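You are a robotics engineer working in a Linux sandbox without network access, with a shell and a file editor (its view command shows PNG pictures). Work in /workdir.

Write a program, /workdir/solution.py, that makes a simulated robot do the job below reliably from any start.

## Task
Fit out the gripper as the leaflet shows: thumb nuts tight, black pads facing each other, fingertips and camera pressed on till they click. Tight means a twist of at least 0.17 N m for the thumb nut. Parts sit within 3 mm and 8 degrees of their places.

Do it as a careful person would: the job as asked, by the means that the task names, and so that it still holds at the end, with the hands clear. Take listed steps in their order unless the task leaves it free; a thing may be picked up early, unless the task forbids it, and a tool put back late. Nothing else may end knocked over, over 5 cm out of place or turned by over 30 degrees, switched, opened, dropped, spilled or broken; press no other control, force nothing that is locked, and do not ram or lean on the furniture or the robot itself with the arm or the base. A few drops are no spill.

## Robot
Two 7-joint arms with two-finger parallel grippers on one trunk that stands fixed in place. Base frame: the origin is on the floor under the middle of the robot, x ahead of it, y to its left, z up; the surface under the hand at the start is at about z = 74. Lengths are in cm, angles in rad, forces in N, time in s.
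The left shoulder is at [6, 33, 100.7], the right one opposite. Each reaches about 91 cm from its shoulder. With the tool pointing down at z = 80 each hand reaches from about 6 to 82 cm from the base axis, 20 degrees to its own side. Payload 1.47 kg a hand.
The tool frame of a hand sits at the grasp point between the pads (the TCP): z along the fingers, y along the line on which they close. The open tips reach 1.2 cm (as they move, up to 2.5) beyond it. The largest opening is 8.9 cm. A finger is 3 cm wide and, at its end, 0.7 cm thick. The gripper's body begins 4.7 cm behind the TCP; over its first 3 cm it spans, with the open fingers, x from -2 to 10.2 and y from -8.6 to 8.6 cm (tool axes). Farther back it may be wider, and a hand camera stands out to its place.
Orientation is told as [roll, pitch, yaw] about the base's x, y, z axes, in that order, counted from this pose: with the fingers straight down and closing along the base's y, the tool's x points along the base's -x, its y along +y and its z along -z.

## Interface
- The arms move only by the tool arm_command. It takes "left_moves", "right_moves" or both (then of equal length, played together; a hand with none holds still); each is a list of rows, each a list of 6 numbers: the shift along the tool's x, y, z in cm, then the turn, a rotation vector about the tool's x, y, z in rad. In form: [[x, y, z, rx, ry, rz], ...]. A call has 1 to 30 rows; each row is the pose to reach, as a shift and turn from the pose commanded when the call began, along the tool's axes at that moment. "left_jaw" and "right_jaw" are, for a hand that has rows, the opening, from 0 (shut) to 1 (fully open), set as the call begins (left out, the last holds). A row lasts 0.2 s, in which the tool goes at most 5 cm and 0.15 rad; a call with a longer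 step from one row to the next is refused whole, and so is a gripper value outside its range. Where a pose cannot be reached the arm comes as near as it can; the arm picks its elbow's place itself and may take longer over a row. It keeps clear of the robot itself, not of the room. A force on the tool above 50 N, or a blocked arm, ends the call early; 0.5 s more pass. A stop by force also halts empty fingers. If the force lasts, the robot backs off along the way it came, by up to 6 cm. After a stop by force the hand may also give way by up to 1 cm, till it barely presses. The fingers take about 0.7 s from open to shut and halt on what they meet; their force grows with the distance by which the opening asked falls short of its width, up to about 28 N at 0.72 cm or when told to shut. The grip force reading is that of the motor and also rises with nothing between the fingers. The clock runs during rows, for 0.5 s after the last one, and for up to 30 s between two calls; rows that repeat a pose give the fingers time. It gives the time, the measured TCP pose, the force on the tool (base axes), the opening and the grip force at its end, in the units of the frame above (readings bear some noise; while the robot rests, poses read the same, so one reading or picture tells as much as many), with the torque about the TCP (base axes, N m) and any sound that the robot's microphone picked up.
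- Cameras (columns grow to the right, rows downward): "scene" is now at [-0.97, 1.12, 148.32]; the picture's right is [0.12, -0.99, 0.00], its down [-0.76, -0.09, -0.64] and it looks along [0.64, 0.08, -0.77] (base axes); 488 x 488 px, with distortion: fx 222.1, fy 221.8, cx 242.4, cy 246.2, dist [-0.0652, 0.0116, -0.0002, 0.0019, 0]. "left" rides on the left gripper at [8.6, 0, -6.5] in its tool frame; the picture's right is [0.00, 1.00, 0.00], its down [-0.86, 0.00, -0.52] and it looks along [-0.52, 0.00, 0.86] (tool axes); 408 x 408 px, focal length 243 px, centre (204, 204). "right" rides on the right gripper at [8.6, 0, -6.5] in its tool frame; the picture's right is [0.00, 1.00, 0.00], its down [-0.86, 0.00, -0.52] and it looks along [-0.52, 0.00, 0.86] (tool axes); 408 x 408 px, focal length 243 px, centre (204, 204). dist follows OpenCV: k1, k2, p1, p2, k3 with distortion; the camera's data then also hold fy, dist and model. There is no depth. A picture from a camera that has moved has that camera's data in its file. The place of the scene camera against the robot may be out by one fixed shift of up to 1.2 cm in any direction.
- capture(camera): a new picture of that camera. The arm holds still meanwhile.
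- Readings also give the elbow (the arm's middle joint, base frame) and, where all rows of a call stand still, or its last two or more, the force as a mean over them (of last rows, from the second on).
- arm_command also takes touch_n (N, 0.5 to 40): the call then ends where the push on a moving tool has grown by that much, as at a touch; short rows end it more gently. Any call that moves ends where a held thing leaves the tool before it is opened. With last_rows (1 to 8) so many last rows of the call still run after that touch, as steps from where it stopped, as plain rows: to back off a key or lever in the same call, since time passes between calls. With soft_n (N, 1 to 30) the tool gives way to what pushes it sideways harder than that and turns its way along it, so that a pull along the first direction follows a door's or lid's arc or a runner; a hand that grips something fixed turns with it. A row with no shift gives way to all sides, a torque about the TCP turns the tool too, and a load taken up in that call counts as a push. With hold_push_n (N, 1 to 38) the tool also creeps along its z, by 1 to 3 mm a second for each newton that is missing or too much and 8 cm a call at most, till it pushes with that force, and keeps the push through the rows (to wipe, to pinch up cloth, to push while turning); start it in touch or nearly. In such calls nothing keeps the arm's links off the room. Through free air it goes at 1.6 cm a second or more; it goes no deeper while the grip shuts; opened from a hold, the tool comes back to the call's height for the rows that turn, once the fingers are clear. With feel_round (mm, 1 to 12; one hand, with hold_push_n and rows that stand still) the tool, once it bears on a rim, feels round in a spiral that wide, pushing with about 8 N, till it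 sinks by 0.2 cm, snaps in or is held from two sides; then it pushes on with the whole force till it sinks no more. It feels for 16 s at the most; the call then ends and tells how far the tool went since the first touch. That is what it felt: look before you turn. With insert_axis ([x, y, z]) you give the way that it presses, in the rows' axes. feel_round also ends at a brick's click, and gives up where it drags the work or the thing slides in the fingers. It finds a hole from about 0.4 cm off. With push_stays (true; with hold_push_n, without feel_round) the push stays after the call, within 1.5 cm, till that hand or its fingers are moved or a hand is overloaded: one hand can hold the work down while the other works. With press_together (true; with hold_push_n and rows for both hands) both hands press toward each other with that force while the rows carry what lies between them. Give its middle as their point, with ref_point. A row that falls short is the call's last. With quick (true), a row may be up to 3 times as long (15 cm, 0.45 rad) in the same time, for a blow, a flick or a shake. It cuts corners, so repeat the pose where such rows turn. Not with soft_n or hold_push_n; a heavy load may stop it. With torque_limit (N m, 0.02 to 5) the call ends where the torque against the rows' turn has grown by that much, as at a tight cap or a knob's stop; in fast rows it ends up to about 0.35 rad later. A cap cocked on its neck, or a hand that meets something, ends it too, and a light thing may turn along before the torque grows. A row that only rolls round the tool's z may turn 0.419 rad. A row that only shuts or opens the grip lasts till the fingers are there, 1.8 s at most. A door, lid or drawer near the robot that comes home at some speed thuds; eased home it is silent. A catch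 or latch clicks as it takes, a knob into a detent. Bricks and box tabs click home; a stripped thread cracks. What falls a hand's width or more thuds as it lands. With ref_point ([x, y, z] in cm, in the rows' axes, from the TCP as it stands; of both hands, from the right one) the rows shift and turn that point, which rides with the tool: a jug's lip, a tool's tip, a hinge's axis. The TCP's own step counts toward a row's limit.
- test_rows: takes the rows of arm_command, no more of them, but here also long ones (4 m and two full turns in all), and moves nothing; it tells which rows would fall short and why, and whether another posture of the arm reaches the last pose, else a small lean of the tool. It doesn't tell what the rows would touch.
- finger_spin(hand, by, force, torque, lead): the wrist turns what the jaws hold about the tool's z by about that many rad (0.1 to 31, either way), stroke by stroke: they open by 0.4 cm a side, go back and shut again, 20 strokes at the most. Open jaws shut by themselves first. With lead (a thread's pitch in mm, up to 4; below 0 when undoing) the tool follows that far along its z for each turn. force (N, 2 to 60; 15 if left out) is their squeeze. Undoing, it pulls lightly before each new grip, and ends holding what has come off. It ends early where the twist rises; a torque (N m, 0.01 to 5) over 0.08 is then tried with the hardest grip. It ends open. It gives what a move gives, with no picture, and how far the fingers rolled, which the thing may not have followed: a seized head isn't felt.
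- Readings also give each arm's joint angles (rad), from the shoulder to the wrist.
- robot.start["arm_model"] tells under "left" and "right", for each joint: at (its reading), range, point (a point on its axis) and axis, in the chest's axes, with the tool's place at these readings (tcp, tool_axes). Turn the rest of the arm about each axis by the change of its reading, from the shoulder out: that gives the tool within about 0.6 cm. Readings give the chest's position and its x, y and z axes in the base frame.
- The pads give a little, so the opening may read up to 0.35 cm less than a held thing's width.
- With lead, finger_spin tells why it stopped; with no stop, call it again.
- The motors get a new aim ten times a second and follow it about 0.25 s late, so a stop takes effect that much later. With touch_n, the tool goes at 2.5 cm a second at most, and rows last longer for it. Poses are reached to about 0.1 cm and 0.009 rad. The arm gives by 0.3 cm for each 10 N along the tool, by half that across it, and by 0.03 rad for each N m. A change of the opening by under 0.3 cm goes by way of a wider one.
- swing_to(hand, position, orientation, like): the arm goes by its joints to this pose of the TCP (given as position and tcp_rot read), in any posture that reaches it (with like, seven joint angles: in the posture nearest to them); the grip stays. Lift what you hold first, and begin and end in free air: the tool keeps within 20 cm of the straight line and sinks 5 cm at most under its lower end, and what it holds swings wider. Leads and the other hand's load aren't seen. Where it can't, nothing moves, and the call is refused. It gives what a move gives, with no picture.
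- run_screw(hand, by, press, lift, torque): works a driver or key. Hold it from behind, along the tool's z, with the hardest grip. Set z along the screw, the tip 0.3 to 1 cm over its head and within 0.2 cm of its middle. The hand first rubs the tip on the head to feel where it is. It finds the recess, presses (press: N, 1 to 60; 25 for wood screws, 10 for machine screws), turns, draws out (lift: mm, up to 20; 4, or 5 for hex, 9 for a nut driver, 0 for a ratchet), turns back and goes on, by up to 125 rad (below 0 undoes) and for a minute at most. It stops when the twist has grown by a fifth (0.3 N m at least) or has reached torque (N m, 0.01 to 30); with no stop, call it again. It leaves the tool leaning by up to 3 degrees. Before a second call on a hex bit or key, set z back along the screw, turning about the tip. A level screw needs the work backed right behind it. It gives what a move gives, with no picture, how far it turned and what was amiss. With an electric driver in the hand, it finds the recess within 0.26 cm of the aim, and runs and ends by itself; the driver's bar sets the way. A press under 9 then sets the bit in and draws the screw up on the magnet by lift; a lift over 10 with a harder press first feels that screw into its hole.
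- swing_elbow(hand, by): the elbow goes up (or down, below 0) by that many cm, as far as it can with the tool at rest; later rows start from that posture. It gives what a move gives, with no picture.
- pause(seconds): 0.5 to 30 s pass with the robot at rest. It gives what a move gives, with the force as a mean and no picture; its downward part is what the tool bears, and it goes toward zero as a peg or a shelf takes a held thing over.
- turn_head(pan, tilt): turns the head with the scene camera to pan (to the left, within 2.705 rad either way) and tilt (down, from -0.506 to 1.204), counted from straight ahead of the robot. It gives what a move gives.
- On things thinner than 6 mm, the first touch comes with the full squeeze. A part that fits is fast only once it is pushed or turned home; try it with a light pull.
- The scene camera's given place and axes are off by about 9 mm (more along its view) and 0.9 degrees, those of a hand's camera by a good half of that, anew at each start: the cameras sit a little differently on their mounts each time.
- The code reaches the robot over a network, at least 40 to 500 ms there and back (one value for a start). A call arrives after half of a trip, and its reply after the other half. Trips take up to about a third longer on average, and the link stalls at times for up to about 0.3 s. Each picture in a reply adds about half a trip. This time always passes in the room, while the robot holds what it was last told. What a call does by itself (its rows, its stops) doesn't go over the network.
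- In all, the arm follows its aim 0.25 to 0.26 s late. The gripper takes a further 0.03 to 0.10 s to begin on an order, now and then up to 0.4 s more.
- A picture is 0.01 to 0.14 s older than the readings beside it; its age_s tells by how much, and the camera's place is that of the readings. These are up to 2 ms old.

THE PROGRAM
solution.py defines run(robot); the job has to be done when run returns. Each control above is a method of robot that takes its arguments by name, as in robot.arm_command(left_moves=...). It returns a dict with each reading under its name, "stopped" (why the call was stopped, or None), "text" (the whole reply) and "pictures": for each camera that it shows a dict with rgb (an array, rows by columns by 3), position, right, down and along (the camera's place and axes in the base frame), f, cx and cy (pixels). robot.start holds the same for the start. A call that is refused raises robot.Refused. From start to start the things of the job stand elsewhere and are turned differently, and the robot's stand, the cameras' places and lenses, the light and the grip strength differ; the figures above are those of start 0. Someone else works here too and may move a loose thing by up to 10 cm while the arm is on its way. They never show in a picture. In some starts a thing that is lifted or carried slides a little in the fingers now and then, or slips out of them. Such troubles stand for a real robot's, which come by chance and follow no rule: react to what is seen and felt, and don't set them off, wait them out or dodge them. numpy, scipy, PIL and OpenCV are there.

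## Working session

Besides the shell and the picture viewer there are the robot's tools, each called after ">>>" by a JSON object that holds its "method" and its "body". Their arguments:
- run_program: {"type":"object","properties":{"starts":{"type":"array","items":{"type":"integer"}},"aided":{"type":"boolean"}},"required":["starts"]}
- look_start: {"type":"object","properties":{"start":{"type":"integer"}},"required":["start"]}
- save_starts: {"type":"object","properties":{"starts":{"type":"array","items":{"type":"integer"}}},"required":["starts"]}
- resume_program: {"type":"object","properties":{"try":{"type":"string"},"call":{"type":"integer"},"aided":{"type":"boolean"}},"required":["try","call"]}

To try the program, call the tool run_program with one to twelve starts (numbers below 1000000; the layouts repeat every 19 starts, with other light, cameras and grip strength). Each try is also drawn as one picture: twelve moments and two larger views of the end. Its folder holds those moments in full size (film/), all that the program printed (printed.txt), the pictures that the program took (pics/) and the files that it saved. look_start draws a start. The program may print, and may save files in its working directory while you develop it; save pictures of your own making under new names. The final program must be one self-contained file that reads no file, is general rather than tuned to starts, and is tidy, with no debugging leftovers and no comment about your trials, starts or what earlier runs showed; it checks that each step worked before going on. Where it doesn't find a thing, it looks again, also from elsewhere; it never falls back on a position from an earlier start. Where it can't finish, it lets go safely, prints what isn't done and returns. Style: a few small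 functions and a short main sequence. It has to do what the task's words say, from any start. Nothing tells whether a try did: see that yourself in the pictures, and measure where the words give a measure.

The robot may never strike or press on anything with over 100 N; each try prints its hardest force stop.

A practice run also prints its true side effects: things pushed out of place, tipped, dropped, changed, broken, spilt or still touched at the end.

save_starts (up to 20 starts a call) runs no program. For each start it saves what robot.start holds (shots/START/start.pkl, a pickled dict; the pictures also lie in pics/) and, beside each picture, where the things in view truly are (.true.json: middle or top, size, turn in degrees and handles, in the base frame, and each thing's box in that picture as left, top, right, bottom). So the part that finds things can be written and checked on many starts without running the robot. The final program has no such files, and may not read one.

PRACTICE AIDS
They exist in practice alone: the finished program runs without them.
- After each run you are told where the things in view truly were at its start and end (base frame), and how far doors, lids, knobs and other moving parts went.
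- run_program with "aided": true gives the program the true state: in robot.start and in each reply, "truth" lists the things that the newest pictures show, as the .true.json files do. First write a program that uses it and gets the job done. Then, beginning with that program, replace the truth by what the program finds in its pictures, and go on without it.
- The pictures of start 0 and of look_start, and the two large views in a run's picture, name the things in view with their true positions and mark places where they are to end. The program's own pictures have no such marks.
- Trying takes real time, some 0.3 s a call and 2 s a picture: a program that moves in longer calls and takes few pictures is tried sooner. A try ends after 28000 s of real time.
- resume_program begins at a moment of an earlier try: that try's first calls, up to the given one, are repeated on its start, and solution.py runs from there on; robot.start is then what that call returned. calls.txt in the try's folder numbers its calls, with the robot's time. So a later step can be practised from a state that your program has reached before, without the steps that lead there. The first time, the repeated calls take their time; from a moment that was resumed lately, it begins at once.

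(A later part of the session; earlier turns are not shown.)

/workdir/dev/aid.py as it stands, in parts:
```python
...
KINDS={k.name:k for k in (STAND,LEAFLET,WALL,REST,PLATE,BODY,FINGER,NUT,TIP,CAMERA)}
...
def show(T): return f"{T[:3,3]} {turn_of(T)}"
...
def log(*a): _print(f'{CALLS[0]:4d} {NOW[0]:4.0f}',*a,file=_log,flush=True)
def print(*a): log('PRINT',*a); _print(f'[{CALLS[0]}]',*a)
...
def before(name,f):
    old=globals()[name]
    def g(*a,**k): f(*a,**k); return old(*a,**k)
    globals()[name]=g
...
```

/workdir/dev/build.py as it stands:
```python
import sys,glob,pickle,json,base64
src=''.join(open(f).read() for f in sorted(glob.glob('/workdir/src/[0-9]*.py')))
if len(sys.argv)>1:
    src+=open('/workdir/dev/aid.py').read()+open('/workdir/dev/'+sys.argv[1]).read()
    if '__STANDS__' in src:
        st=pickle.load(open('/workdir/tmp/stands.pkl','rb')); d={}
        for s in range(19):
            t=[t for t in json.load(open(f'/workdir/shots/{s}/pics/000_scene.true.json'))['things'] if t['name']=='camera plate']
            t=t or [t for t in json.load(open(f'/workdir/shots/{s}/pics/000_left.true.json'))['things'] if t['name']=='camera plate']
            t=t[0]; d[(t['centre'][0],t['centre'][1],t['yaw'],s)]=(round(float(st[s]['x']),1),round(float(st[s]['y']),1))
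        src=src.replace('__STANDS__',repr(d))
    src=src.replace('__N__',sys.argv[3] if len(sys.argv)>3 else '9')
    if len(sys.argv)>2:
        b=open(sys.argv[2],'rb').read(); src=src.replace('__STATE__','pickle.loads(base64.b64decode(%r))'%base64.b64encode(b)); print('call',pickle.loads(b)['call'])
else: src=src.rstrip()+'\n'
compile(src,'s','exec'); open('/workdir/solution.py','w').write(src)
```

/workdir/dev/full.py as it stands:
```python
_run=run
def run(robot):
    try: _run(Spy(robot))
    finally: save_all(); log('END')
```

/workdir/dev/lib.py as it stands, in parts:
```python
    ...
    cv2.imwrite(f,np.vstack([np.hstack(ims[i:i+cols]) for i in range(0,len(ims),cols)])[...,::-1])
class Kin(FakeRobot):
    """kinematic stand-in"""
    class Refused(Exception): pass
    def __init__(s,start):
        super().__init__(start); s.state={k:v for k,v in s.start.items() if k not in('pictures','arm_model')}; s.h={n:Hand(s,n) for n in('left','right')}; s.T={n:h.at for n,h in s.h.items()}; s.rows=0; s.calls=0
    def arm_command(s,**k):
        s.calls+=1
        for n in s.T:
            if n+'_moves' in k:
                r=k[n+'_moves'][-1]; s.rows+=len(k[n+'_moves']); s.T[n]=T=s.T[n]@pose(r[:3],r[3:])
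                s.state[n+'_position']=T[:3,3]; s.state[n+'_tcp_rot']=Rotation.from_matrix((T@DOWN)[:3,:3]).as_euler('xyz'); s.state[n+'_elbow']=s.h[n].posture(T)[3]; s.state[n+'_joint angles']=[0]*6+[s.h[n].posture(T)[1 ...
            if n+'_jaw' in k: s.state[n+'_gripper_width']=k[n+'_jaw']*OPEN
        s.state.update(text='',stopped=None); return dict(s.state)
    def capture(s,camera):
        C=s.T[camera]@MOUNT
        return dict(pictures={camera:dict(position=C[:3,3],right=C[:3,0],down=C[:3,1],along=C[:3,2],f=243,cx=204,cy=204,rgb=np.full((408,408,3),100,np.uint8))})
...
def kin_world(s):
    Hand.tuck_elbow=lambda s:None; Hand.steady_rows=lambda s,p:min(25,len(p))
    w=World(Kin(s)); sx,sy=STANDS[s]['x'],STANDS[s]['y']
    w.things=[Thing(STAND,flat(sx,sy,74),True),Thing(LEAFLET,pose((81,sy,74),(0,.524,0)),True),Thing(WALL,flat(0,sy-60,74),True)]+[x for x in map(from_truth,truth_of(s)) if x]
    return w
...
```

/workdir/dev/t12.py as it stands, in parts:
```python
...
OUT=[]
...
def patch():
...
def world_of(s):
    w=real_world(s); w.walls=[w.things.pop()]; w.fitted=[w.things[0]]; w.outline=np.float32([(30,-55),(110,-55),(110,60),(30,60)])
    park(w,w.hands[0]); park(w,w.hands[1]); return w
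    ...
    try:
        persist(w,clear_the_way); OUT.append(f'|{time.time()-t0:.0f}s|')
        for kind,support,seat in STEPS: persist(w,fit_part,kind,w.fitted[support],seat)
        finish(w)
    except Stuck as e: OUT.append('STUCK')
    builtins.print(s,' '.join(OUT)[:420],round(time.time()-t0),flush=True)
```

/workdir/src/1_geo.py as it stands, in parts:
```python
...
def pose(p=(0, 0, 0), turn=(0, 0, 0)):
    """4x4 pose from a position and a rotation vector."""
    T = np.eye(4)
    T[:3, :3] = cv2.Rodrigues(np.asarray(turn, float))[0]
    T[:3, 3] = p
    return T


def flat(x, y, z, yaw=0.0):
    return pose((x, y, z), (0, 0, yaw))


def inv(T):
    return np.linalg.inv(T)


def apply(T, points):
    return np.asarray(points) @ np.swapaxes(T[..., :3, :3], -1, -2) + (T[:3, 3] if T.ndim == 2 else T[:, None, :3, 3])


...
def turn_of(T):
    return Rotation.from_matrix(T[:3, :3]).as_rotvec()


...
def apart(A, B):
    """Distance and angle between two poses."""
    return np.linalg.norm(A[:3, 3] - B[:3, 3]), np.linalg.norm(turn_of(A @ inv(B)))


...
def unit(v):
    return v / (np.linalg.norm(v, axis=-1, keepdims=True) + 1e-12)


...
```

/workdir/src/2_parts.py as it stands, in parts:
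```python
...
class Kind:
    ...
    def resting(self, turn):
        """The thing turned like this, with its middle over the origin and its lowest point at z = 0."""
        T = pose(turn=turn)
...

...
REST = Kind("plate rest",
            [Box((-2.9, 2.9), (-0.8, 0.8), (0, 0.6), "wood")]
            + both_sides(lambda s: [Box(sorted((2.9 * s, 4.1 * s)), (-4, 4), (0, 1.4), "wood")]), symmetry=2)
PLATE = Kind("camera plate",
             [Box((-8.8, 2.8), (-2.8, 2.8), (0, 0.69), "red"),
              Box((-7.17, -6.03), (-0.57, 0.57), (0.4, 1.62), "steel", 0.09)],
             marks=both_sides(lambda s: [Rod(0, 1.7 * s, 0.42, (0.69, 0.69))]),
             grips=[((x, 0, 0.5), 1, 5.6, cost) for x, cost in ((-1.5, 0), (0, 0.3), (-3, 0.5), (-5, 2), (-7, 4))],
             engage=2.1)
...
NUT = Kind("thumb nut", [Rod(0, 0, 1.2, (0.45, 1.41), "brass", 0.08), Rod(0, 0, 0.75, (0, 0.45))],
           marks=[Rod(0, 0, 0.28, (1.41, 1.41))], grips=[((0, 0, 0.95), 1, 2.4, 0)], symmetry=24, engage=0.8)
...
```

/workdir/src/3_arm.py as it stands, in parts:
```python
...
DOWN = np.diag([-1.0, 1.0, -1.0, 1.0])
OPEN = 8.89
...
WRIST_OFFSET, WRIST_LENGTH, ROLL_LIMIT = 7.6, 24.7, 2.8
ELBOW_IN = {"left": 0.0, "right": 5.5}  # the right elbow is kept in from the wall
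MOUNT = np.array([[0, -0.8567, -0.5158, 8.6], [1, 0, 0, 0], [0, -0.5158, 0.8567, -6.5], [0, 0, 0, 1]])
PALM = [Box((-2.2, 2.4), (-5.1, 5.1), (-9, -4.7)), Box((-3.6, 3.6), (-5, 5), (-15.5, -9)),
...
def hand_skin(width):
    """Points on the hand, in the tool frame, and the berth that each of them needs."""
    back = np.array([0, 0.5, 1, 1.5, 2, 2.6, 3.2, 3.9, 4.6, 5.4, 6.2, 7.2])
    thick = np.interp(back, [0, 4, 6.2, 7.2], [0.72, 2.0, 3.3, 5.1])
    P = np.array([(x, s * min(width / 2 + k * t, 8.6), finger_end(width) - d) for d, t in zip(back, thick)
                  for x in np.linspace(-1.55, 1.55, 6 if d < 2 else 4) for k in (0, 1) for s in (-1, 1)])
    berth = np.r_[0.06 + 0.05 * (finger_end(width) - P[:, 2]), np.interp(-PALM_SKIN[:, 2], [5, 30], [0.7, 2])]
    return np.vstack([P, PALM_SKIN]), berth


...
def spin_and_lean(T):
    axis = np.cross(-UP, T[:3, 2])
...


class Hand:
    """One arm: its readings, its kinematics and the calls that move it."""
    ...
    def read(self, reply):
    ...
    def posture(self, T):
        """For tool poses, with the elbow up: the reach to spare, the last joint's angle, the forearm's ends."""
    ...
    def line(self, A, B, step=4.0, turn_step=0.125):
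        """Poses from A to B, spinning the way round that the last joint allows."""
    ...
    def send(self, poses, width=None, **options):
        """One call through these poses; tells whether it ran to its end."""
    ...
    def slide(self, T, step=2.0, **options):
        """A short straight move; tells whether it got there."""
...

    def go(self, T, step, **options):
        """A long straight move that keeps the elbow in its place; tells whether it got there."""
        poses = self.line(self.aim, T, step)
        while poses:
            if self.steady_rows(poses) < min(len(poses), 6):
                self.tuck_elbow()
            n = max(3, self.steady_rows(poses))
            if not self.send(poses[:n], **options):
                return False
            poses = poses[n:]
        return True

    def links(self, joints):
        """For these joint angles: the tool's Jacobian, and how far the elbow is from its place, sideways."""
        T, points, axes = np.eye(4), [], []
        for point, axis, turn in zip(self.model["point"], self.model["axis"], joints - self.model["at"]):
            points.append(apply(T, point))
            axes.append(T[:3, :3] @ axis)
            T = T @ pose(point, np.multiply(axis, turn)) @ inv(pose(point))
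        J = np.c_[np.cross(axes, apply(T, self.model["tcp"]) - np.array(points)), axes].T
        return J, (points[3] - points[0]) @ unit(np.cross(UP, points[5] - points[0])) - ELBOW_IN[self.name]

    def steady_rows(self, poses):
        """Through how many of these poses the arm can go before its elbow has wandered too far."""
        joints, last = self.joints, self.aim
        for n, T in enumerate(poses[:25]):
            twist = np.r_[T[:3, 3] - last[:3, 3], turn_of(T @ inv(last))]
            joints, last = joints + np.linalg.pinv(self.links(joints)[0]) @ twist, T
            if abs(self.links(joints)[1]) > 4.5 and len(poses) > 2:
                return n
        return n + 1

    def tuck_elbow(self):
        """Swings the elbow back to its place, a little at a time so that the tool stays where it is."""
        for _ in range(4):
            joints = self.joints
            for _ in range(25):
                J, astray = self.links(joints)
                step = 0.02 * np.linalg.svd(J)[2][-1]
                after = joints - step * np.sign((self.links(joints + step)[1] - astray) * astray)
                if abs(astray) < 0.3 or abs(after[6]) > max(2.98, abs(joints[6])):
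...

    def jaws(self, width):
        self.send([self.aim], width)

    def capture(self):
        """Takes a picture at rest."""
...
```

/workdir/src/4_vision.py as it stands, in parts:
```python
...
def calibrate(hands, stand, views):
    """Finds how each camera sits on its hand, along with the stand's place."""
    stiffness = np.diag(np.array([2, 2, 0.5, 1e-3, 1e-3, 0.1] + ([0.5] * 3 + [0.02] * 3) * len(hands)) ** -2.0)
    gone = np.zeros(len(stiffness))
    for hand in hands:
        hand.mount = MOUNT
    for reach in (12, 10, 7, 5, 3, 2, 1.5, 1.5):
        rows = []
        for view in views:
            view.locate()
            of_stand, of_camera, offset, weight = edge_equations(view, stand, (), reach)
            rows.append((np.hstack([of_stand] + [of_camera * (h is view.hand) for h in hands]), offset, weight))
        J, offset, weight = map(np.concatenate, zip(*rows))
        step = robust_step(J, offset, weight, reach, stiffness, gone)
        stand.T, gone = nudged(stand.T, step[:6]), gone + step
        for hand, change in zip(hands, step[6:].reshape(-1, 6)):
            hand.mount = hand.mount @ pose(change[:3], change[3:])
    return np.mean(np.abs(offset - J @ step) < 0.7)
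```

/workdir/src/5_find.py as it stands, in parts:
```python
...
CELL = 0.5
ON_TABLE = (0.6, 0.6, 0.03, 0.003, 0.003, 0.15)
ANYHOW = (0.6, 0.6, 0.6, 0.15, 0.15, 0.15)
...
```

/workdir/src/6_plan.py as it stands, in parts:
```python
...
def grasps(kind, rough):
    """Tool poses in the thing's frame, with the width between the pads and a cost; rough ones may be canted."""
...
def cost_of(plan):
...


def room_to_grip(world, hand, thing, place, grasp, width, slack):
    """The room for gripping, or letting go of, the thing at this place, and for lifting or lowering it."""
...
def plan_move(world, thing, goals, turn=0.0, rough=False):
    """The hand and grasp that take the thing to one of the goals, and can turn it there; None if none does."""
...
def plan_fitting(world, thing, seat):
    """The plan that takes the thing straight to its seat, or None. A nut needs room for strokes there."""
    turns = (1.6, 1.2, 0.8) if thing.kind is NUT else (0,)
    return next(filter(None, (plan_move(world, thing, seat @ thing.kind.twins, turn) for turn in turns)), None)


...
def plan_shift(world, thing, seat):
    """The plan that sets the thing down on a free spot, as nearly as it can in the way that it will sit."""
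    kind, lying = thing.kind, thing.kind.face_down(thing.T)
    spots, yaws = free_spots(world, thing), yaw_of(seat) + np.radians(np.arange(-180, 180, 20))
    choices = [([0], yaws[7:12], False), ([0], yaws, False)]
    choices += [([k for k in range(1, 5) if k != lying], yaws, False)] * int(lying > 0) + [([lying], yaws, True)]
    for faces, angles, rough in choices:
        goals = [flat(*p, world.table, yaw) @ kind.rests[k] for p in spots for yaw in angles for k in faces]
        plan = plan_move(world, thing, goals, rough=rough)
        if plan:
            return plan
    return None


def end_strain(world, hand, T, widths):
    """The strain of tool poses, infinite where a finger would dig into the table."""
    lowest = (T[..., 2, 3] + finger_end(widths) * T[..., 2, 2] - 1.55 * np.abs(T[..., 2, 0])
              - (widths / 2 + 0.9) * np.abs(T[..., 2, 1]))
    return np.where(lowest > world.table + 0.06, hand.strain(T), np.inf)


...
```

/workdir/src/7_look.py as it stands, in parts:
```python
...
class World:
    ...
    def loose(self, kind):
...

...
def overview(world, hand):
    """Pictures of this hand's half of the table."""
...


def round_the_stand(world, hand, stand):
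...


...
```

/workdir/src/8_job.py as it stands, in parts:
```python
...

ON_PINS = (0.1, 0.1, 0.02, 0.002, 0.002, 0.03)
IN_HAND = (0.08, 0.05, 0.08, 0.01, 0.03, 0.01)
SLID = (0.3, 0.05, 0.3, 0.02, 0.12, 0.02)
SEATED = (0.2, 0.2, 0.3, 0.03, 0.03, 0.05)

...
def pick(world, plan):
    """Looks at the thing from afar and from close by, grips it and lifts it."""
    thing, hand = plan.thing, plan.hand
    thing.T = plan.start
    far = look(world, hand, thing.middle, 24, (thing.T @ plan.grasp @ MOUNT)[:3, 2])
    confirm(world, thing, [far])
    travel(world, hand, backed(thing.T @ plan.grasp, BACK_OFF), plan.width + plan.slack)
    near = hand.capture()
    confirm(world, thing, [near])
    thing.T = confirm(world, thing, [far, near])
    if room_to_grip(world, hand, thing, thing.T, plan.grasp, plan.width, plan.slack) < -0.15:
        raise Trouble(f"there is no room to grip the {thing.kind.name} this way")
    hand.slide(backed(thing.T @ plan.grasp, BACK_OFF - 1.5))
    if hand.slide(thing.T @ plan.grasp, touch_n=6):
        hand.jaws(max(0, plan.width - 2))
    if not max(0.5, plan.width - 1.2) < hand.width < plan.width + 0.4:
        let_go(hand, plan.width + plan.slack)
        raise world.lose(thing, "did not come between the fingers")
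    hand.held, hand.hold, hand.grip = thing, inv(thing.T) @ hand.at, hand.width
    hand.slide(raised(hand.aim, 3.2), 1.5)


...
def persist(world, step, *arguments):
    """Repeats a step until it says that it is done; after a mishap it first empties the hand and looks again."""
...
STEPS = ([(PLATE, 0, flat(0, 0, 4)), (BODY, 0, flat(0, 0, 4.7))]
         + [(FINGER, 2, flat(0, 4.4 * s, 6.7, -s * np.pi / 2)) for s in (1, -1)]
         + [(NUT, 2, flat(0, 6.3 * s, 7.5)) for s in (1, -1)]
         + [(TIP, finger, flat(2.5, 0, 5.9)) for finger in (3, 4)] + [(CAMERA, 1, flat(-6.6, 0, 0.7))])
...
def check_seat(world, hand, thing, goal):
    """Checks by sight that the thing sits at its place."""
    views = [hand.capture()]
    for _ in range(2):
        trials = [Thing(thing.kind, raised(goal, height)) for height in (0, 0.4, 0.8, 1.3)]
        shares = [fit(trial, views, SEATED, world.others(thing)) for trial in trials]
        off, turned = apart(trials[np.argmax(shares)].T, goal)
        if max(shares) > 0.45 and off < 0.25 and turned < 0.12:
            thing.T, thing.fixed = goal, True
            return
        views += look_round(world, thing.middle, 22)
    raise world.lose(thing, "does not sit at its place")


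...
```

```bash
cd /workdir; python3 - <<'E'
p='src/3_arm.py'; s=open(p).read()
s=s.replace('''ELBOW_IN = {"left": 0.0, "right": 5.5}  # the right elbow is kept in from the wall
''','')
a=s.index("    def go(self"); b=s.index("    def jaws(self")
s=s[:a]+'''    def go(self, T, step, **options):
        """A long straight move that keeps the elbow in its place; tells whether it got there."""
        poses = self.line(self.aim, T, step)
        while poses:
            if self.steady_rows(poses) < min(len(poses), 6):
                self.tuck_elbow()
            n = max(2, self.steady_rows(poses))
            if not self.send(poses[:n], **options):
                return False
            poses = poses[n:]
        return True

    def jacobian(self, joints):
        T, points, axes = np.eye(4), [], []
        for point, axis, turn in zip(self.model["point"], self.model["axis"], joints - self.model["at"]):
            points.append(apply(T, point))
            axes.append(T[:3, :3] @ axis)
            T = T @ pose(point, np.multiply(axis, turn)) @ inv(pose(point))
        return np.c_[np.cross(axes, apply(T, self.model["tcp"]) - np.array(points)), axes].T

    def swivel(self, joints):
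        """How far the elbow has swung from its place: straight up, or on the right a little in from the wall."""
        return joints[2] + (0.9 * np.clip(joints[1], -0.7, 0.35) if self.name == "right" else 0)

    def steady_rows(self, poses):
        """Through how many of these poses the arm can go before its elbow has wandered too far."""
        joints, last = self.joints, self.aim
        for n, T in enumerate(poses[:25]):
            twist = np.r_[T[:3, 3] - last[:3, 3], turn_of(T @ inv(last))]
            joints, last = joints + np.linalg.pinv(self.jacobian(joints)) @ twist, T
            if abs(self.swivel(joints)) > 0.4:
                return n
        return n + 1

    def tuck_elbow(self):
        """Swings the elbow back to its place, a little at a time so that the tool stays where it is."""
        for _ in range(4):
            joints = self.joints
            for _ in range(25):
                step, swivel = 0.02 * np.linalg.svd(self.jacobian(joints))[2][-1], self.swivel(joints)
                after = joints - step * np.sign((self.swivel(joints + step) - swivel) * swivel)
                if abs(swivel) < 0.02 or abs(after[6]) > max(2.98, abs(joints[6])):
                    break
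                joints = after
            if np.linalg.norm(joints - self.joints) < 0.15:
                return
            angles = Rotation.from_matrix((self.aim @ DOWN)[:3, :3]).as_euler("xyz")
            with contextlib.suppress(self.robot.Refused):
                self.read(self.robot.swing_to(hand=self.name, position=self.aim[:3, 3].tolist(),
                                              orientation=angles.tolist(), like=joints.tolist()))

'''+s[b:]
s=s.replace("berth = np.r_[0.06 + 0.05","berth = np.r_[0.1 + 0.05")
open(p,'w').write(s)
p='src/5_find.py'; s=open(p).read()
s=s.replace("ON_TABLE = (0.6, 0.6, 0.03, 0.003, 0.003, 0.15)","ON_TABLE = (0.6, 0.6, 0.03, 1e-5, 1e-5, 0.15)")
open(p,'w').write(s)
p='src/4_vision.py'; s=open(p).read()
s=s.replace("[2, 2, 0.5, 1e-3, 1e-3, 0.1]","[2, 2, 0.5, 1e-5, 1e-5, 0.1]")
open(p,'w').write(s)
p='src/6_plan.py'; s=open(p).read()
s=s.replace('''    turns = (1.6, 1.2, 0.8) if thing.kind is NUT else (0,)
    return next(filter(None, (plan_move(world, thing, seat @ thing.kind.twins, turn) for turn in turns)), None)
''','''    plans = [plan_move(world, thing, seat @ thing.kind.twins, turn) for turn in ((1.2, 0.8) if thing.kind is NUT else (0,))]
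    return min(plans, key=lambda plan: cost_of(plan) - 4 * plan.turn if plan else np.inf)
''').replace("world.table + 0.06","world.table + 0.1")
open(p,'w').write(s)
p='src/8_job.py'; s=open(p).read()
s=s.replace("ON_PINS = (0.1, 0.1, 0.02, 0.002, 0.002, 0.03)","ON_PINS = (0.1, 0.1, 0.02, 1e-5, 1e-5, 0.03)")
s=s.replace("SEATED = (0.2, 0.2, 0.3, 0.03, 0.03, 0.05)","SEATED = (0.05, 0.05, 0.3, 0.02, 0.02, 0.05)")
s=s.replace('''    if hand.slide(thing.T @ plan.grasp, touch_n=6):
''','''    if hand.slide(thing.T @ plan.grasp, touch_n=6) or apart(hand.at, thing.T @ plan.grasp)[0] < 0.35:
''')
s=s.replace('''    hand.held, hand.hold, hand.grip = thing, inv(thing.T) @ hand.at, hand.width
''','''    missed = apply(inv(thing.T @ plan.grasp), hand.at[:3, 3]) * [1, 0, 1]
    hand.held, hand.hold, hand.grip = thing, plan.grasp @ pose(missed), hand.width
''')
s=s.replace("off, turned = apart(trials[np.argmax(shares)].T, goal)","off, turned = apart(trials[np.argmax(shares + 0.04 * np.eye(4)[0])].T, goal)")
open(p,'w').write(s)

p='dev/lib.py'; s=open(p).read()
a=s.index("    def arm_command(s,**k):"); b=s.index("    def capture(s,camera)")
s=s[:a]+'''    def fk(s,n,joints):
        m=s.h[n].model; T=np.eye(4); pts=[]
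        for point,axis,turn in zip(m["point"],m["axis"],joints-m["at"]): pts.append(apply(T,point)); T=T@pose(point,np.multiply(axis,turn))@inv(pose(point))
        return T,np.array(pts)+[0,0,100.7]
    def track(s,n,j,T):
        if not hasattr(s,'T0'): s.T0={m:inv(s.fk(m,s.h[m].joints)[0])@pose((0,0,-100.7))@s.h[m].at for m in s.h}; s.stat={m:dict(ey=99,j1=0,j7=0,j3=0,j5=0,j6=-9,j6m=9,j4=9,err=0,swings=0) for m in s.h}
        for _ in range(4):
            C=pose((0,0,100.7))@s.fk(n,j)[0]@s.T0[n]; tw=np.r_[T[:3,3]-C[:3,3],turn_of(T@inv(C))]; d=np.linalg.pinv(s.h[n].jacobian(j))@tw; j=j+d/max(1,np.abs(d).max()/.25)
        st=s.stat[n]; st['ey']=min(st['ey'],s.fk(n,j)[1][3,1]); st['err']=max(st['err'],np.linalg.norm(tw[:3])); st['j4']=min(st['j4'],j[3]); st['j6']=max(st['j6'],j[5]); st['j6m']=min(st['j6m'],j[5])
        for k,i in (('j1',0),('j3',2),('j5',4),('j7',6)): st[k]=max(st[k],abs(j[i]))
        s.state[n+'_joint angles']=j; return j
    def swing_to(s,hand,position,orientation,like):
        s.track(hand,np.array(like),s.T[hand]); s.stat[hand]['swings']+=1; s.state.update(text='',stopped=None); return dict(s.state)
    def arm_command(s,**k):
        s.calls+=1
        for n in s.T:
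            if n+'_moves' in k:
                if JOINTS[0]:
                    for r in k[n+'_moves']: s.track(n,np.array(s.state[n+'_joint angles']),s.T[n]@pose(r[:3],r[3:]))
                r=k[n+'_moves'][-1]; s.rows+=len(k[n+'_moves']); s.T[n]=T=s.T[n]@pose(r[:3],r[3:])
                s.state[n+'_position']=T[:3,3]; s.state[n+'_tcp_rot']=Rotation.from_matrix((T@DOWN)[:3,:3]).as_euler('xyz')
                if not JOINTS[0]: s.state[n+'_joint angles']=[0]*6+[s.h[n].posture(T)[1]*s.h[n].side]
            if n+'_jaw' in k: s.state[n+'_gripper_width']=k[n+'_jaw']*OPEN
        s.state.update(text='',stopped=None); return dict(s.state)
'''+s[b:]
s=s.replace("    Hand.tuck_elbow=lambda s:None; Hand.steady_rows=lambda s,p:min(25,len(p))","    if not JOINTS[0]: Hand.tuck_elbow=lambda s:None; Hand.steady_rows=lambda s,p:min(25,len(p))")
s=s.replace("class Kin(","JOINTS=[False]\nclass Kin(")
open(p,'w').write(s)
p='dev/t12.py'; s=open(p).read()
s=s.replace("  patch()\n","  patch(); JOINTS[0]=True\n")
s=s.replace("    try:\n        persist","""    try:
        things=w.things; w.things=things[:2]
        for h in w.hands: overview(w,h)
        for h in w.hands[::-1]: round_the_stand(w,h,things[0])
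        w.things=things
        persist""")
s=s.replace("OUT.append(f'|{time.time()-t0:.0f}s|')","OUT.append('|')")
s=s.replace("round(time.time()-t0),flush","'\\n      ',' '.join(n[0]+':'+','.join(f'{k}={v:.1f}' for k,v in st.items() if dict(ey=n=='right',j1=v>2,j3=v>.7,j5=v>2,j7=v>2.95,j6=v>2.9,j6m=v<-1.5,j4=v<.3,err=v>.1,swings=1)[k]) for n,st in w.robot.stat.items()),'wall-gap %.1f'%(w.robot.stat['right']['ey']-w.things[0].T[1,3]+62-12.5),flush")
s=s.replace("except Stuck as e: OUT.append('STUCK')","except (Stuck,Trouble) as e: OUT.append('STUCK '+str(e))")
open(p,'w').write(s)
E
python3 dev/build.py; timeout 570 dev/par.sh dev/t12.py
```

```text
0 | Trying again: the camera plate cannot be gripped where it seems to lie STUCK lost 
       l:swings=4.0 r:ey=-34.6,j3=0.8,swings=15.0 wall-gap 3.4
2 | ate r4(6/0) (shift) ate r9(10/10) ody l6(20/20) ger l3(10/10) ger r10(20/20) nut l5(10/10)t0.8 nut r7(20/20)t0.8 tip l5(10/10) tip r3(10/10) (shift) tip l10(30/30) era l5(10/10) 
       l:swings=7.0 r:ey=-36.7,j1=2.7,j3=1.4,j5=2.7,j6=3.0,swings=50.0 wall-gap 6.3
4 nut l1(0/0) (shift) | ate l2(0/0) ody l1(0/0) ger l8(10/10) ger r6(20/20) nut l3(0/0)t0.8 nut l2(0/0)t1.2 tip l1(0/0) tip r9(30/30) era r4(10/10) 
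       l:swings=3.0 r:ey=-35.2,j3=0.7,swings=26.0 wall-gap 2.8
6 nut r6(20/20) (shift) | ate l4(9/0) ody l1(0/0) ger l0(0/0) ger l2(0/0) nut l2(0/0)t0.8 nut r5(10/10)t0.8 tip l6(20/20) tip r2(0/0) (shift) tip l4(10/10) era l5(11/10) 
       l:swings=8.0 r:ey=-36.7,j1=2.7,j3=1.5,j5=2.3,swings=36.0 wall-gap 6.3
8 | ate l4(10/0) ody l9(30/30) ger r8(20/20) ger r5(20/20) nut l6(10/10)t0.8 nut r11(30/30)t1.2 tip r8(21/20) tip r9(40/40) era r7(10/10) 
       l:swings=6.0 r:ey=-35.4,j1=2.7,j7=3.8,j3=1.6,j5=3.3,swings=29.0 wall-gap 12.6
10 | ate l3(11/0) ody l1(0/0) ger r3(10/10) ger r3(10/10) nut l3(0/0)t1.2 nut r3(0/0)t1.2 tip l4(10/10) tip r5(10/10) era r5(10/10) 
       l:swings=5.0 r:ey=-38.9,j7=3.0,j3=0.8,swings=34.0 wall-gap 9.1
12 | ate l2(0/0) ody l1(0/0) ger r5(20/20) ger r6(10/10) nut r1(0/0) (shift) nut l3(0/0)t0.8 nut r10(30/30)t1.2 tip l2(0/0) tip l3(10/10) era r5(10/10) 
       l:swings=5.0 r:ey=-38.5,j1=2.5,j7=3.6,j3=1.5,j5=2.8,j6=3.0,swings=45.0 wall-gap 4.5
14 tip r9(30/30) (shift) | ate l4(4/10) ody l11(10/10) (shift) ody l4(20/20) ger r7(30/30) ger l6(20/20) nut l4(10/10)t0.8 nut r7(20/20)t0.8 tip l4(10/10) tip l0(0/0) (shift) tip l9(30/30) era r6(10/10) 
       l:j3=0.8,swings=7.0 r:ey=-37.9,j1=2.9,j7=3.9,j3=1.5,j5=2.6,j6=3.3,err=1.4,swings=51.0 wall-gap 5.1
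16 | ate l6(0/0) ody l2(0/0) ger r4(10/10) ger r3(10/10) nut l7(20/20)t1.2 nut r3(0/0)t1.2 tip l4(10/10) tip r6(10/10) era r5(10/10) 
       l:swings=5.0 r:ey=-41.5,j3=0.8,swings=35.0 wall-gap 6.5
18 | ate l2(5/0) ody l2(0/0) ger r4(10/10) ger r16(40/40) (shift) ger r3(10/10) nut l6(10/10)t1.2 nut r7(20/20)t1.2 tip l4(10/10) tip l5(20/20) era r3(0/0) (shift) era r5(10/10) 
       l:swings=3.0 r:ey=-41.6,j1=2.8,j7=3.8,j3=1.3,j5=2.6,j6=3.2,swings=47.0 wall-gap 6.3
1 | ate l3(10/0) ody l2(0/0) ger r7(30/30) ger l4(10/10) nut l2(0/0)t0.8 nut r6(20/20)t0.8 tip l2(0/0) tip r1(0/0) (shift) tip l2(0/0) era l5(10/10) 
       l:swings=6.0 r:ey=-35.2,j3=0.9,swings=44.0 wall-gap 2.8
3 tip l5(20/20) (shift) | ate l5(0/0) ody l1(0/0) ger r5(20/20) ger r4(10/10) nut l3(0/0)t0.8 nut l8(10/10)t0.8 tip l1(0/0) tip l5(20/20) era r7(10/10) 
       l:swings=6.0 r:ey=-36.9,j7=3.0,j3=0.8,swings=27.0 wall-gap 6.1
5 era l4(10/10) (shift) | ate l5(0/0) ody l1(0/0) ger l2(10/10) ger l4(0/0) nut l5(10/10)t1.2 nut r8(20/20)t1.2 tip l2(0/0) tip l0(0/0) era l5(10/10) 
       l:swings=4.0 r:ey=-34.4,j3=0.7,swings=20.0 wall-gap 3.5
7 tip l2(10/10) (shift) | ate l3(11/0) ody l1(0/0) ger l1(0/0) ger l8(0/0) nut l2(0/0)t0.8 nut r6(20/20)t0.8 tip l2(0/0) tip l0(0/0) era r7(10/10) 
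       l:swings=4.0 r:ey=-34.8,j3=0.9,swings=30.0 wall-gap 3.2
9 tip l6(10/10) (shift) | ate l2(1/0) ody l3(10/10) ger r6(10/10) ger r4(10/10) nut l3(0/0)t1.2 nut r5(10/10)t1.2 tip l4(10/10) tip l5(20/20) era l5(10/10) 
       l:swings=8.0 r:ey=-39.3,j3=0.8,swings=29.0 wall-gap 8.7
11 tip l3(10/10) (shift) | ate l6(13/0) ody l1(0/0) ger l2(0/0) ger r6(20/20) nut l3(0/0)t0.8 nut l2(0/0)t1.2 tip l2(0/0) tip r10(40/40) era r6(10/10) 
       l:swings=8.0 r:ey=-35.0,swings=27.0 wall-gap 3.0
13 | ate l2(0/0) ody l0(0/0) ger l0(0/0) ger l1(0/0) nut l2(0/0)t0.8 nut l4(10/10)t0.8 tip l2(0/0) tip r3(0/0) (shift) tip l1(0/0) era r7(10/10) 
       l:swings=4.0 r:ey=-34.1,j1=2.4,j7=3.8,j3=1.3,j5=2.9,swings=33.0 wall-gap 3.9
15 | ate l4(10/0) ody l1(0/0) ger r7(30/30) ger r6(20/20) nut l5(10/10)t1.2 nut r6(20/20)t0.8 tip l3(0/0) tip l4(10/10) (shift) tip l1(0/0) era r5(10/10) 
       l:swings=7.0 r:ey=-34.4,j1=2.6,j7=3.6,j3=1.3,j5=2.8,j6=3.1,swings=37.0 wall-gap 3.6
17 | ate l3(10/0) ody l1(0/0) ger l0(0/0) ger l4(10/10) nut l2(0/0)t0.8 nut r6(20/20)t0.8 tip l4(10/10) tip r6(20/20) (shift) tip l2(0/0) era r5(10/10) 
       l:swings=4.0 r:ey=-34.5,j1=2.5,j7=3.9,j3=1.3,j5=2.9,j6=3.1,swings=35.0 wall-gap 3.5
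```

```bash
cd /workdir/dev; cat > t15.py <<'E'
from t12 import *
w=world_of(0); t=w.loose(PLATE)[0]; print(show(t.T),t.T[2,:3],apply(t.T,PLATE.skin)[:,2].min(),w.table,w.things[0].T[2,3]); r=w.loose(REST) or [x for x in w.things if x.kind is REST]; print(show(r[0].T))
G,W_,C=grasps(PLATE,True)
for h in w.hands:
    st=end_strain(w,h,t.T@G,W_); idx=np.flatnonzero(np.isfinite(st)); res=sorted([(round(float(room_to_grip(w,h,t,t.T,G[i],W_[i],.9)),2),round(float(C[i]+st[i]),1),float(W_[i]),G[i][:3,3].round(1).tolist()) for i in idx])[::-1]
    print(h.name,len(idx),res[:6])
E
python3 t15.py; cat > t16.py <<'E'
from t12 import *
patch(); JOINTS[0]=True
_tr=Kin.track; N=[0]
def track(s,n,j,T):
    j=_tr(s,n,j,T)
    if n=='right' and (abs(j[2])>1 or abs(j[6])>3.05 or N[0]) and N[0]<25: N[0]+=1; print(OUT[-1:],T[:3,3].round(0),np.round(spin_and_lean(T)[0],2),spin_and_lean(T)[1].round(2),j.round(2),np.round(s.h[n].posture(T)[:2],2))
    return j
Kin.track=track
w=world_of(13)
persist(w,clear_the_way)
for kind,support,seat in STEPS: persist(w,fit_part,kind,w.fitted[support],seat)
E
python3 t16.py
```

```text
[45.181 24.541 75.54 ] [ 0.199 -0.294 -1.518] [0.066 0.309 0.949] 74.09504707081277 74.0 74.07404465647465
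[49.022 23.394 74.095] [ 0.001 -0.001  2.962]
left 302 [(0.79, 15.1, 6.5, [-7.0, 0.6, 2.3]), (0.79, 15.1, 6.5, [-7.0, 0.6, 2.3]), (0.79, 13.1, 6.5, [-5.0, 0.6, 2.3]), (0.79, 13.1, 6.5, [-5.0, 0.6, 2.3]), (0.79, 11.6, 6.5, [-3.0, 0.6, 2.3]), (0.79, 11.6, 6.5, [-3.0, 0.6, 2.3])]
right 212 [(0.59, 13.4, 6.5, [-2.1, 0.6, 2.1]), (0.59, 13.1, 6.5, [0.9, 0.6, 2.1]), (0.59, 12.9, 6.5, [-0.6, 0.6, 2.1]), (0.59, 12.7, 6.5, [0.9, 0.6, 2.1]), (0.59, 12.4, 6.5, [-0.6, 0.6, 2.1]), (0.54, 12.9, 6.5, [-2.1, 0.6, 2.1])]
['tip r3(0/0)'] [ 47. -30.  99.] -1.42 [ 0.03 -0.05] [-1.22 -0.65  1.07  2.23  0.62  1.27 -2.16] [14.71  1.66]
['tip r3(0/0)'] [ 49. -29.  98.] -1.54 [ 0.04 -0.06] [-1.34 -0.6   1.2   2.17  0.64  1.23 -2.02] [16.36  1.53]
['tip r3(0/0)'] [ 49. -29.  98.] -1.54 [ 0.04 -0.06] [-1.42 -0.72  1.22  2.15  0.75  1.31 -2.1 ] [16.36  1.53]
['tip r3(0/0)'] [ 52. -28.  97.] -1.66 [ 0.04 -0.07] [-1.54 -0.71  1.34  2.08  0.78  1.28 -1.97] [18.13  1.4 ]
['tip r3(0/0)'] [ 55. -28.  96.] -1.78 [ 0.05 -0.09] [-1.66 -0.72  1.46  2.    0.82  1.26 -1.84] [20.    1.28]
['tip r3(0/0)'] [ 55. -28.  96.] -1.78 [ 0.05 -0.09] [-1.74 -1.02  1.35  1.97  1.07  1.5  -1.98] [20.    1.28]
['tip r3(0/0)'] [ 55. -28.  96.] -1.78 [ 0.05 -0.09] [-1.84 -1.32  1.21  1.95  1.29  1.77 -2.07] [20.    1.28]
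['tip r3(0/0)'] [ 55. -28.  96.] -1.78 [ 0.05 -0.09] [-1.97 -1.6   1.04  1.93  1.5   2.05 -2.12] [20.    1.28]
['tip r3(0/0)'] [ 55. -28.  96.] -1.78 [ 0.05 -0.09] [-2.15 -1.83  0.83  1.94  1.72  2.32 -2.11] [20.    1.28]
['tip r3(0/0)'] [ 58. -27.  95.] -1.9 [ 0.06 -0.1 ] [-2.17 -1.82  0.87  1.86  1.78  2.27 -1.92] [18.91  1.15]
['tip r3(0/0)'] [ 61. -26.  94.] -2.02 [ 0.06 -0.11] [-2.19 -1.79  0.91  1.78  1.84  2.21 -1.74] [16.85  1.03]
['tip r3(0/0)'] [ 64. -25.  93.] -2.14 [ 0.07 -0.12] [-2.22 -1.77  0.94  1.68  1.89  2.15 -1.56] [14.72  0.9 ]
['tip r3(0/0)'] [ 67. -25.  93.] -2.26 [ 0.08 -0.14] [-2.26 -1.74  0.97  1.58  1.93  2.08 -1.38] [12.51  0.78]
['tip r3(0/0)'] [ 70. -24.  92.] -2.38 [ 0.09 -0.15] [-2.3  -1.72  1.    1.46  1.97  2.02 -1.2 ] [10.25  0.65]
['tip r3(0/0)'] [ 70. -24.  92.] -2.38 [ 0.09 -0.15] [-2.45 -1.89  0.75  1.49  2.27  2.2  -1.1 ] [10.25  0.65]
['tip r3(0/0)'] [ 70. -24.  92.] -2.38 [ 0.09 -0.15] [-2.52 -1.95  0.64  1.5   2.39  2.26 -1.05] [10.25  0.65]
['tip r3(0/0)'] [ 72. -23.  91.] -2.5 [ 0.09 -0.16] [-2.54 -1.9   0.68  1.36  2.41  2.16 -0.89] [7.93 0.53]
['tip r3(0/0)'] [ 75. -22.  90.] -2.62 [ 0.1  -0.17] [-2.58 -1.84  0.7   1.2   2.42  2.06 -0.72] [5.57 0.4 ]
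['tip r3(0/0)'] [ 75. -22.  90.] -2.62 [ 0.1  -0.17] [-2.58 -1.84  0.7   1.2   2.42  2.06 -0.72] [5.57 0.4 ]
['tip r3(0/0)'] [ 75. -23.  87.] -2.55 [ 0.05 -0.09] [-2.62 -1.85  0.69  1.11  2.41  2.07 -0.77] [4.5  0.46]
['tip r3(0/0)'] [ 74. -23.  83.] -2.48 [0.01 0.  ] [-2.66 -1.85  0.67  1.    2.39  2.08 -0.81] [3.27 0.51]
['tip r3(0/0)'] [ 74. -23.  83.] -2.48 [0.01 0.  ] [-2.66 -1.85  0.67  1.    2.39  2.08 -0.81] [3.27 0.51]
['tip r3(0/0)'] [ 74. -23.  82.] -2.48 [0.01 0.  ] [-2.65 -1.88  0.68  1.02  2.4   2.06 -0.81] [3.43 0.51]
['tip r3(0/0)'] [ 74. -23.  80.] -2.48 [0.01 0.  ] [-2.64 -1.91  0.69  1.03  2.41  2.04 -0.81] [3.56 0.51]
['tip r3(0/0)'] [ 74. -23.  78.] -2.48 [0.01 0.  ] [-2.63 -1.94  0.7   1.04  2.42  2.02 -0.81] [3.66 0.51]
```

```bash
cd /workdir; python3 - <<'E'
p='src/3_arm.py'; s=open(p).read()
a=s.index("    def swivel(self"); b=s.index("    def steady_rows")
s=s[:a]+'''    def swivel(self, joints, T):
        """How far the elbow has swung from its place: straight up, or on the right a little in from the wall."""
        wrist, elbow = (p[:2] - self.shoulder[:2] for p in self.posture(T)[2:])
        inward = np.clip((5 - elbow @ unit(wrist)) / 15, -0.4, 0.7) if self.name == "right" else 0
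        return joints[2] - joints[0] + np.arctan2(wrist[1], wrist[0]) - inward

'''+s[b:]
s=s.replace("if abs(self.swivel(joints)) > 0.4:","if abs(self.swivel(joints, T)) > 0.6:")
s=s.replace("self.swivel(joints)\n","self.swivel(joints, self.aim)\n").replace("self.swivel(joints + step)","self.swivel(joints + step, self.aim)").replace("abs(swivel) < 0.02","abs(swivel) < 0.03")
open(p,'w').write(s)
p='src/6_plan.py'; s=open(p).read()
a=s.index("    choices = [([0]"); b=s.index("        plan = plan_move(world, thing, goals, rough")
s=s[:a]+'''    sides = [kind.rests[k] for k in range(1, 5) if k != lying and lying]
    for rests, angles, rough in ((kind.rests[:1], yaws[7:12], False), (kind.rests[:1], yaws, False),
                                 (sides, yaws, False), ([kind.resting(turn_of(thing.T))], yaws, True)):
        goals = [flat(*p, world.table, yaw) @ rest for p in spots for yaw in angles for rest in rests]
'''+s[b:].replace("plan = plan_move(world, thing, goals, rough=rough)","plan = goals and plan_move(world, thing, goals, rough=rough)")
open(p,'w').write(s)
E
python3 dev/build.py; timeout 570 dev/par.sh dev/t12.py | awk '/^ /{printf "%s\n",$0; next} /STUCK|again|^0 /{print; next} {printf "%s",$1}'
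```

```text
(no output)
```

```bash
cd /workdir; pgrep -fa t12; cat tmp/p0.txt tmp/p1.txt | awk '/^ /{printf "%s\n",$0; next} /STUCK|again|^0 /{print; next} {printf "%s",$1}'
```

```text
0 | ate l7(24/24) (shift) ate l4(18/0) ody l1(0/0) ger r8(20/20) (shift) ger l1(0/0) ger r6(20/20) nut l3(0/0)t0.8 nut r6(20/20)t0.8 tip l2(0/0) tip l2(0/0) era l5(10/10) 
       l:j3=1.3,swings=13.0 r:ey=-35.6,swings=25.0 wall-gap 2.4
2       l:j3=1.0,swings=16.0 r:ey=-36.7,swings=33.0 wall-gap 6.3
4       l:j3=1.1,swings=11.0 r:ey=-34.2,swings=22.0 wall-gap 3.8
6       l:j3=0.9,swings=13.0 r:ey=-37.7,swings=21.0 wall-gap 5.3
8       l:j3=0.7,swings=12.0 r:ey=-35.4,swings=23.0 wall-gap 12.6
10       l:j3=1.2,swings=9.0 r:ey=-38.9,j7=3.0,swings=29.0 wall-gap 9.1
12       l:j3=0.9,swings=11.0 r:ey=-38.5,swings=34.0 wall-gap 4.5
14       l:j3=0.8,swings=11.0 r:ey=-37.9,swings=39.0 wall-gap 5.1
16       l:j3=0.7,swings=8.0 r:ey=-41.5,swings=27.0 wall-gap 6.5
18       l:j3=0.7,swings=10.0 r:ey=-41.6,swings=38.0 wall-gap 6.3
1       l:j3=1.3,swings=16.0 r:ey=-34.6,swings=32.0 wall-gap 3.4
3       l:j3=0.9,swings=11.0 r:ey=-36.9,j7=3.0,swings=28.0 wall-gap 6.1
5       l:j3=0.8,swings=11.0 r:ey=-34.4,swings=17.0 wall-gap 3.6
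7       l:j3=1.1,swings=19.0 r:ey=-34.2,swings=19.0 wall-gap 3.8
9       l:j3=1.0,swings=14.0 r:ey=-39.3,swings=23.0 wall-gap 8.7
11       l:j3=1.2,swings=18.0 r:ey=-34.9,swings=25.0 wall-gap 3.1
13       l:j3=0.9,swings=16.0 r:ey=-33.7,swings=25.0 wall-gap 4.3
15       l:j3=1.2,swings=13.0 r:ey=-34.2,swings=32.0 wall-gap 3.8
```

```bash
cd /workdir; cat >> dev/aid.py <<'E'
WORLD=[None]; SAID=set()
before('persist',lambda w,*a: WORLD.__setitem__(0,w))
def _truth(v):
    w=WORLD[0]; tr=LOG[-1][2].get('truth')
    if not w or not tr: return
    for t in tr:
        k=KINDS.get(t['name'])
        if k is None or not k.grips and k is not REST: continue
        mids=[apply(h.at@inv(h.hold),k.middle) for h in w.hands if h.held and h.held.kind is k]+[x.middle for x in w.things if x.kind is k]
        d=min([np.linalg.norm(m-t['centre']) for m in mids]+[99]); key=(t['name'],tuple(np.round(t['centre'])))
        if d>.4 and key not in SAID: SAID.add(key); log('  TRUTH',t['name'],t['centre'],'yaw',t['yaw'],'tilt',t['tilt'],f'off {d:.1f}')
_cap2=Hand.capture
def _cap3(self):
    v=_cap2(self); _truth(v); return v
Hand.capture=_cap3
E
python3 dev/build.py full.py
```

```text
(no output)
```

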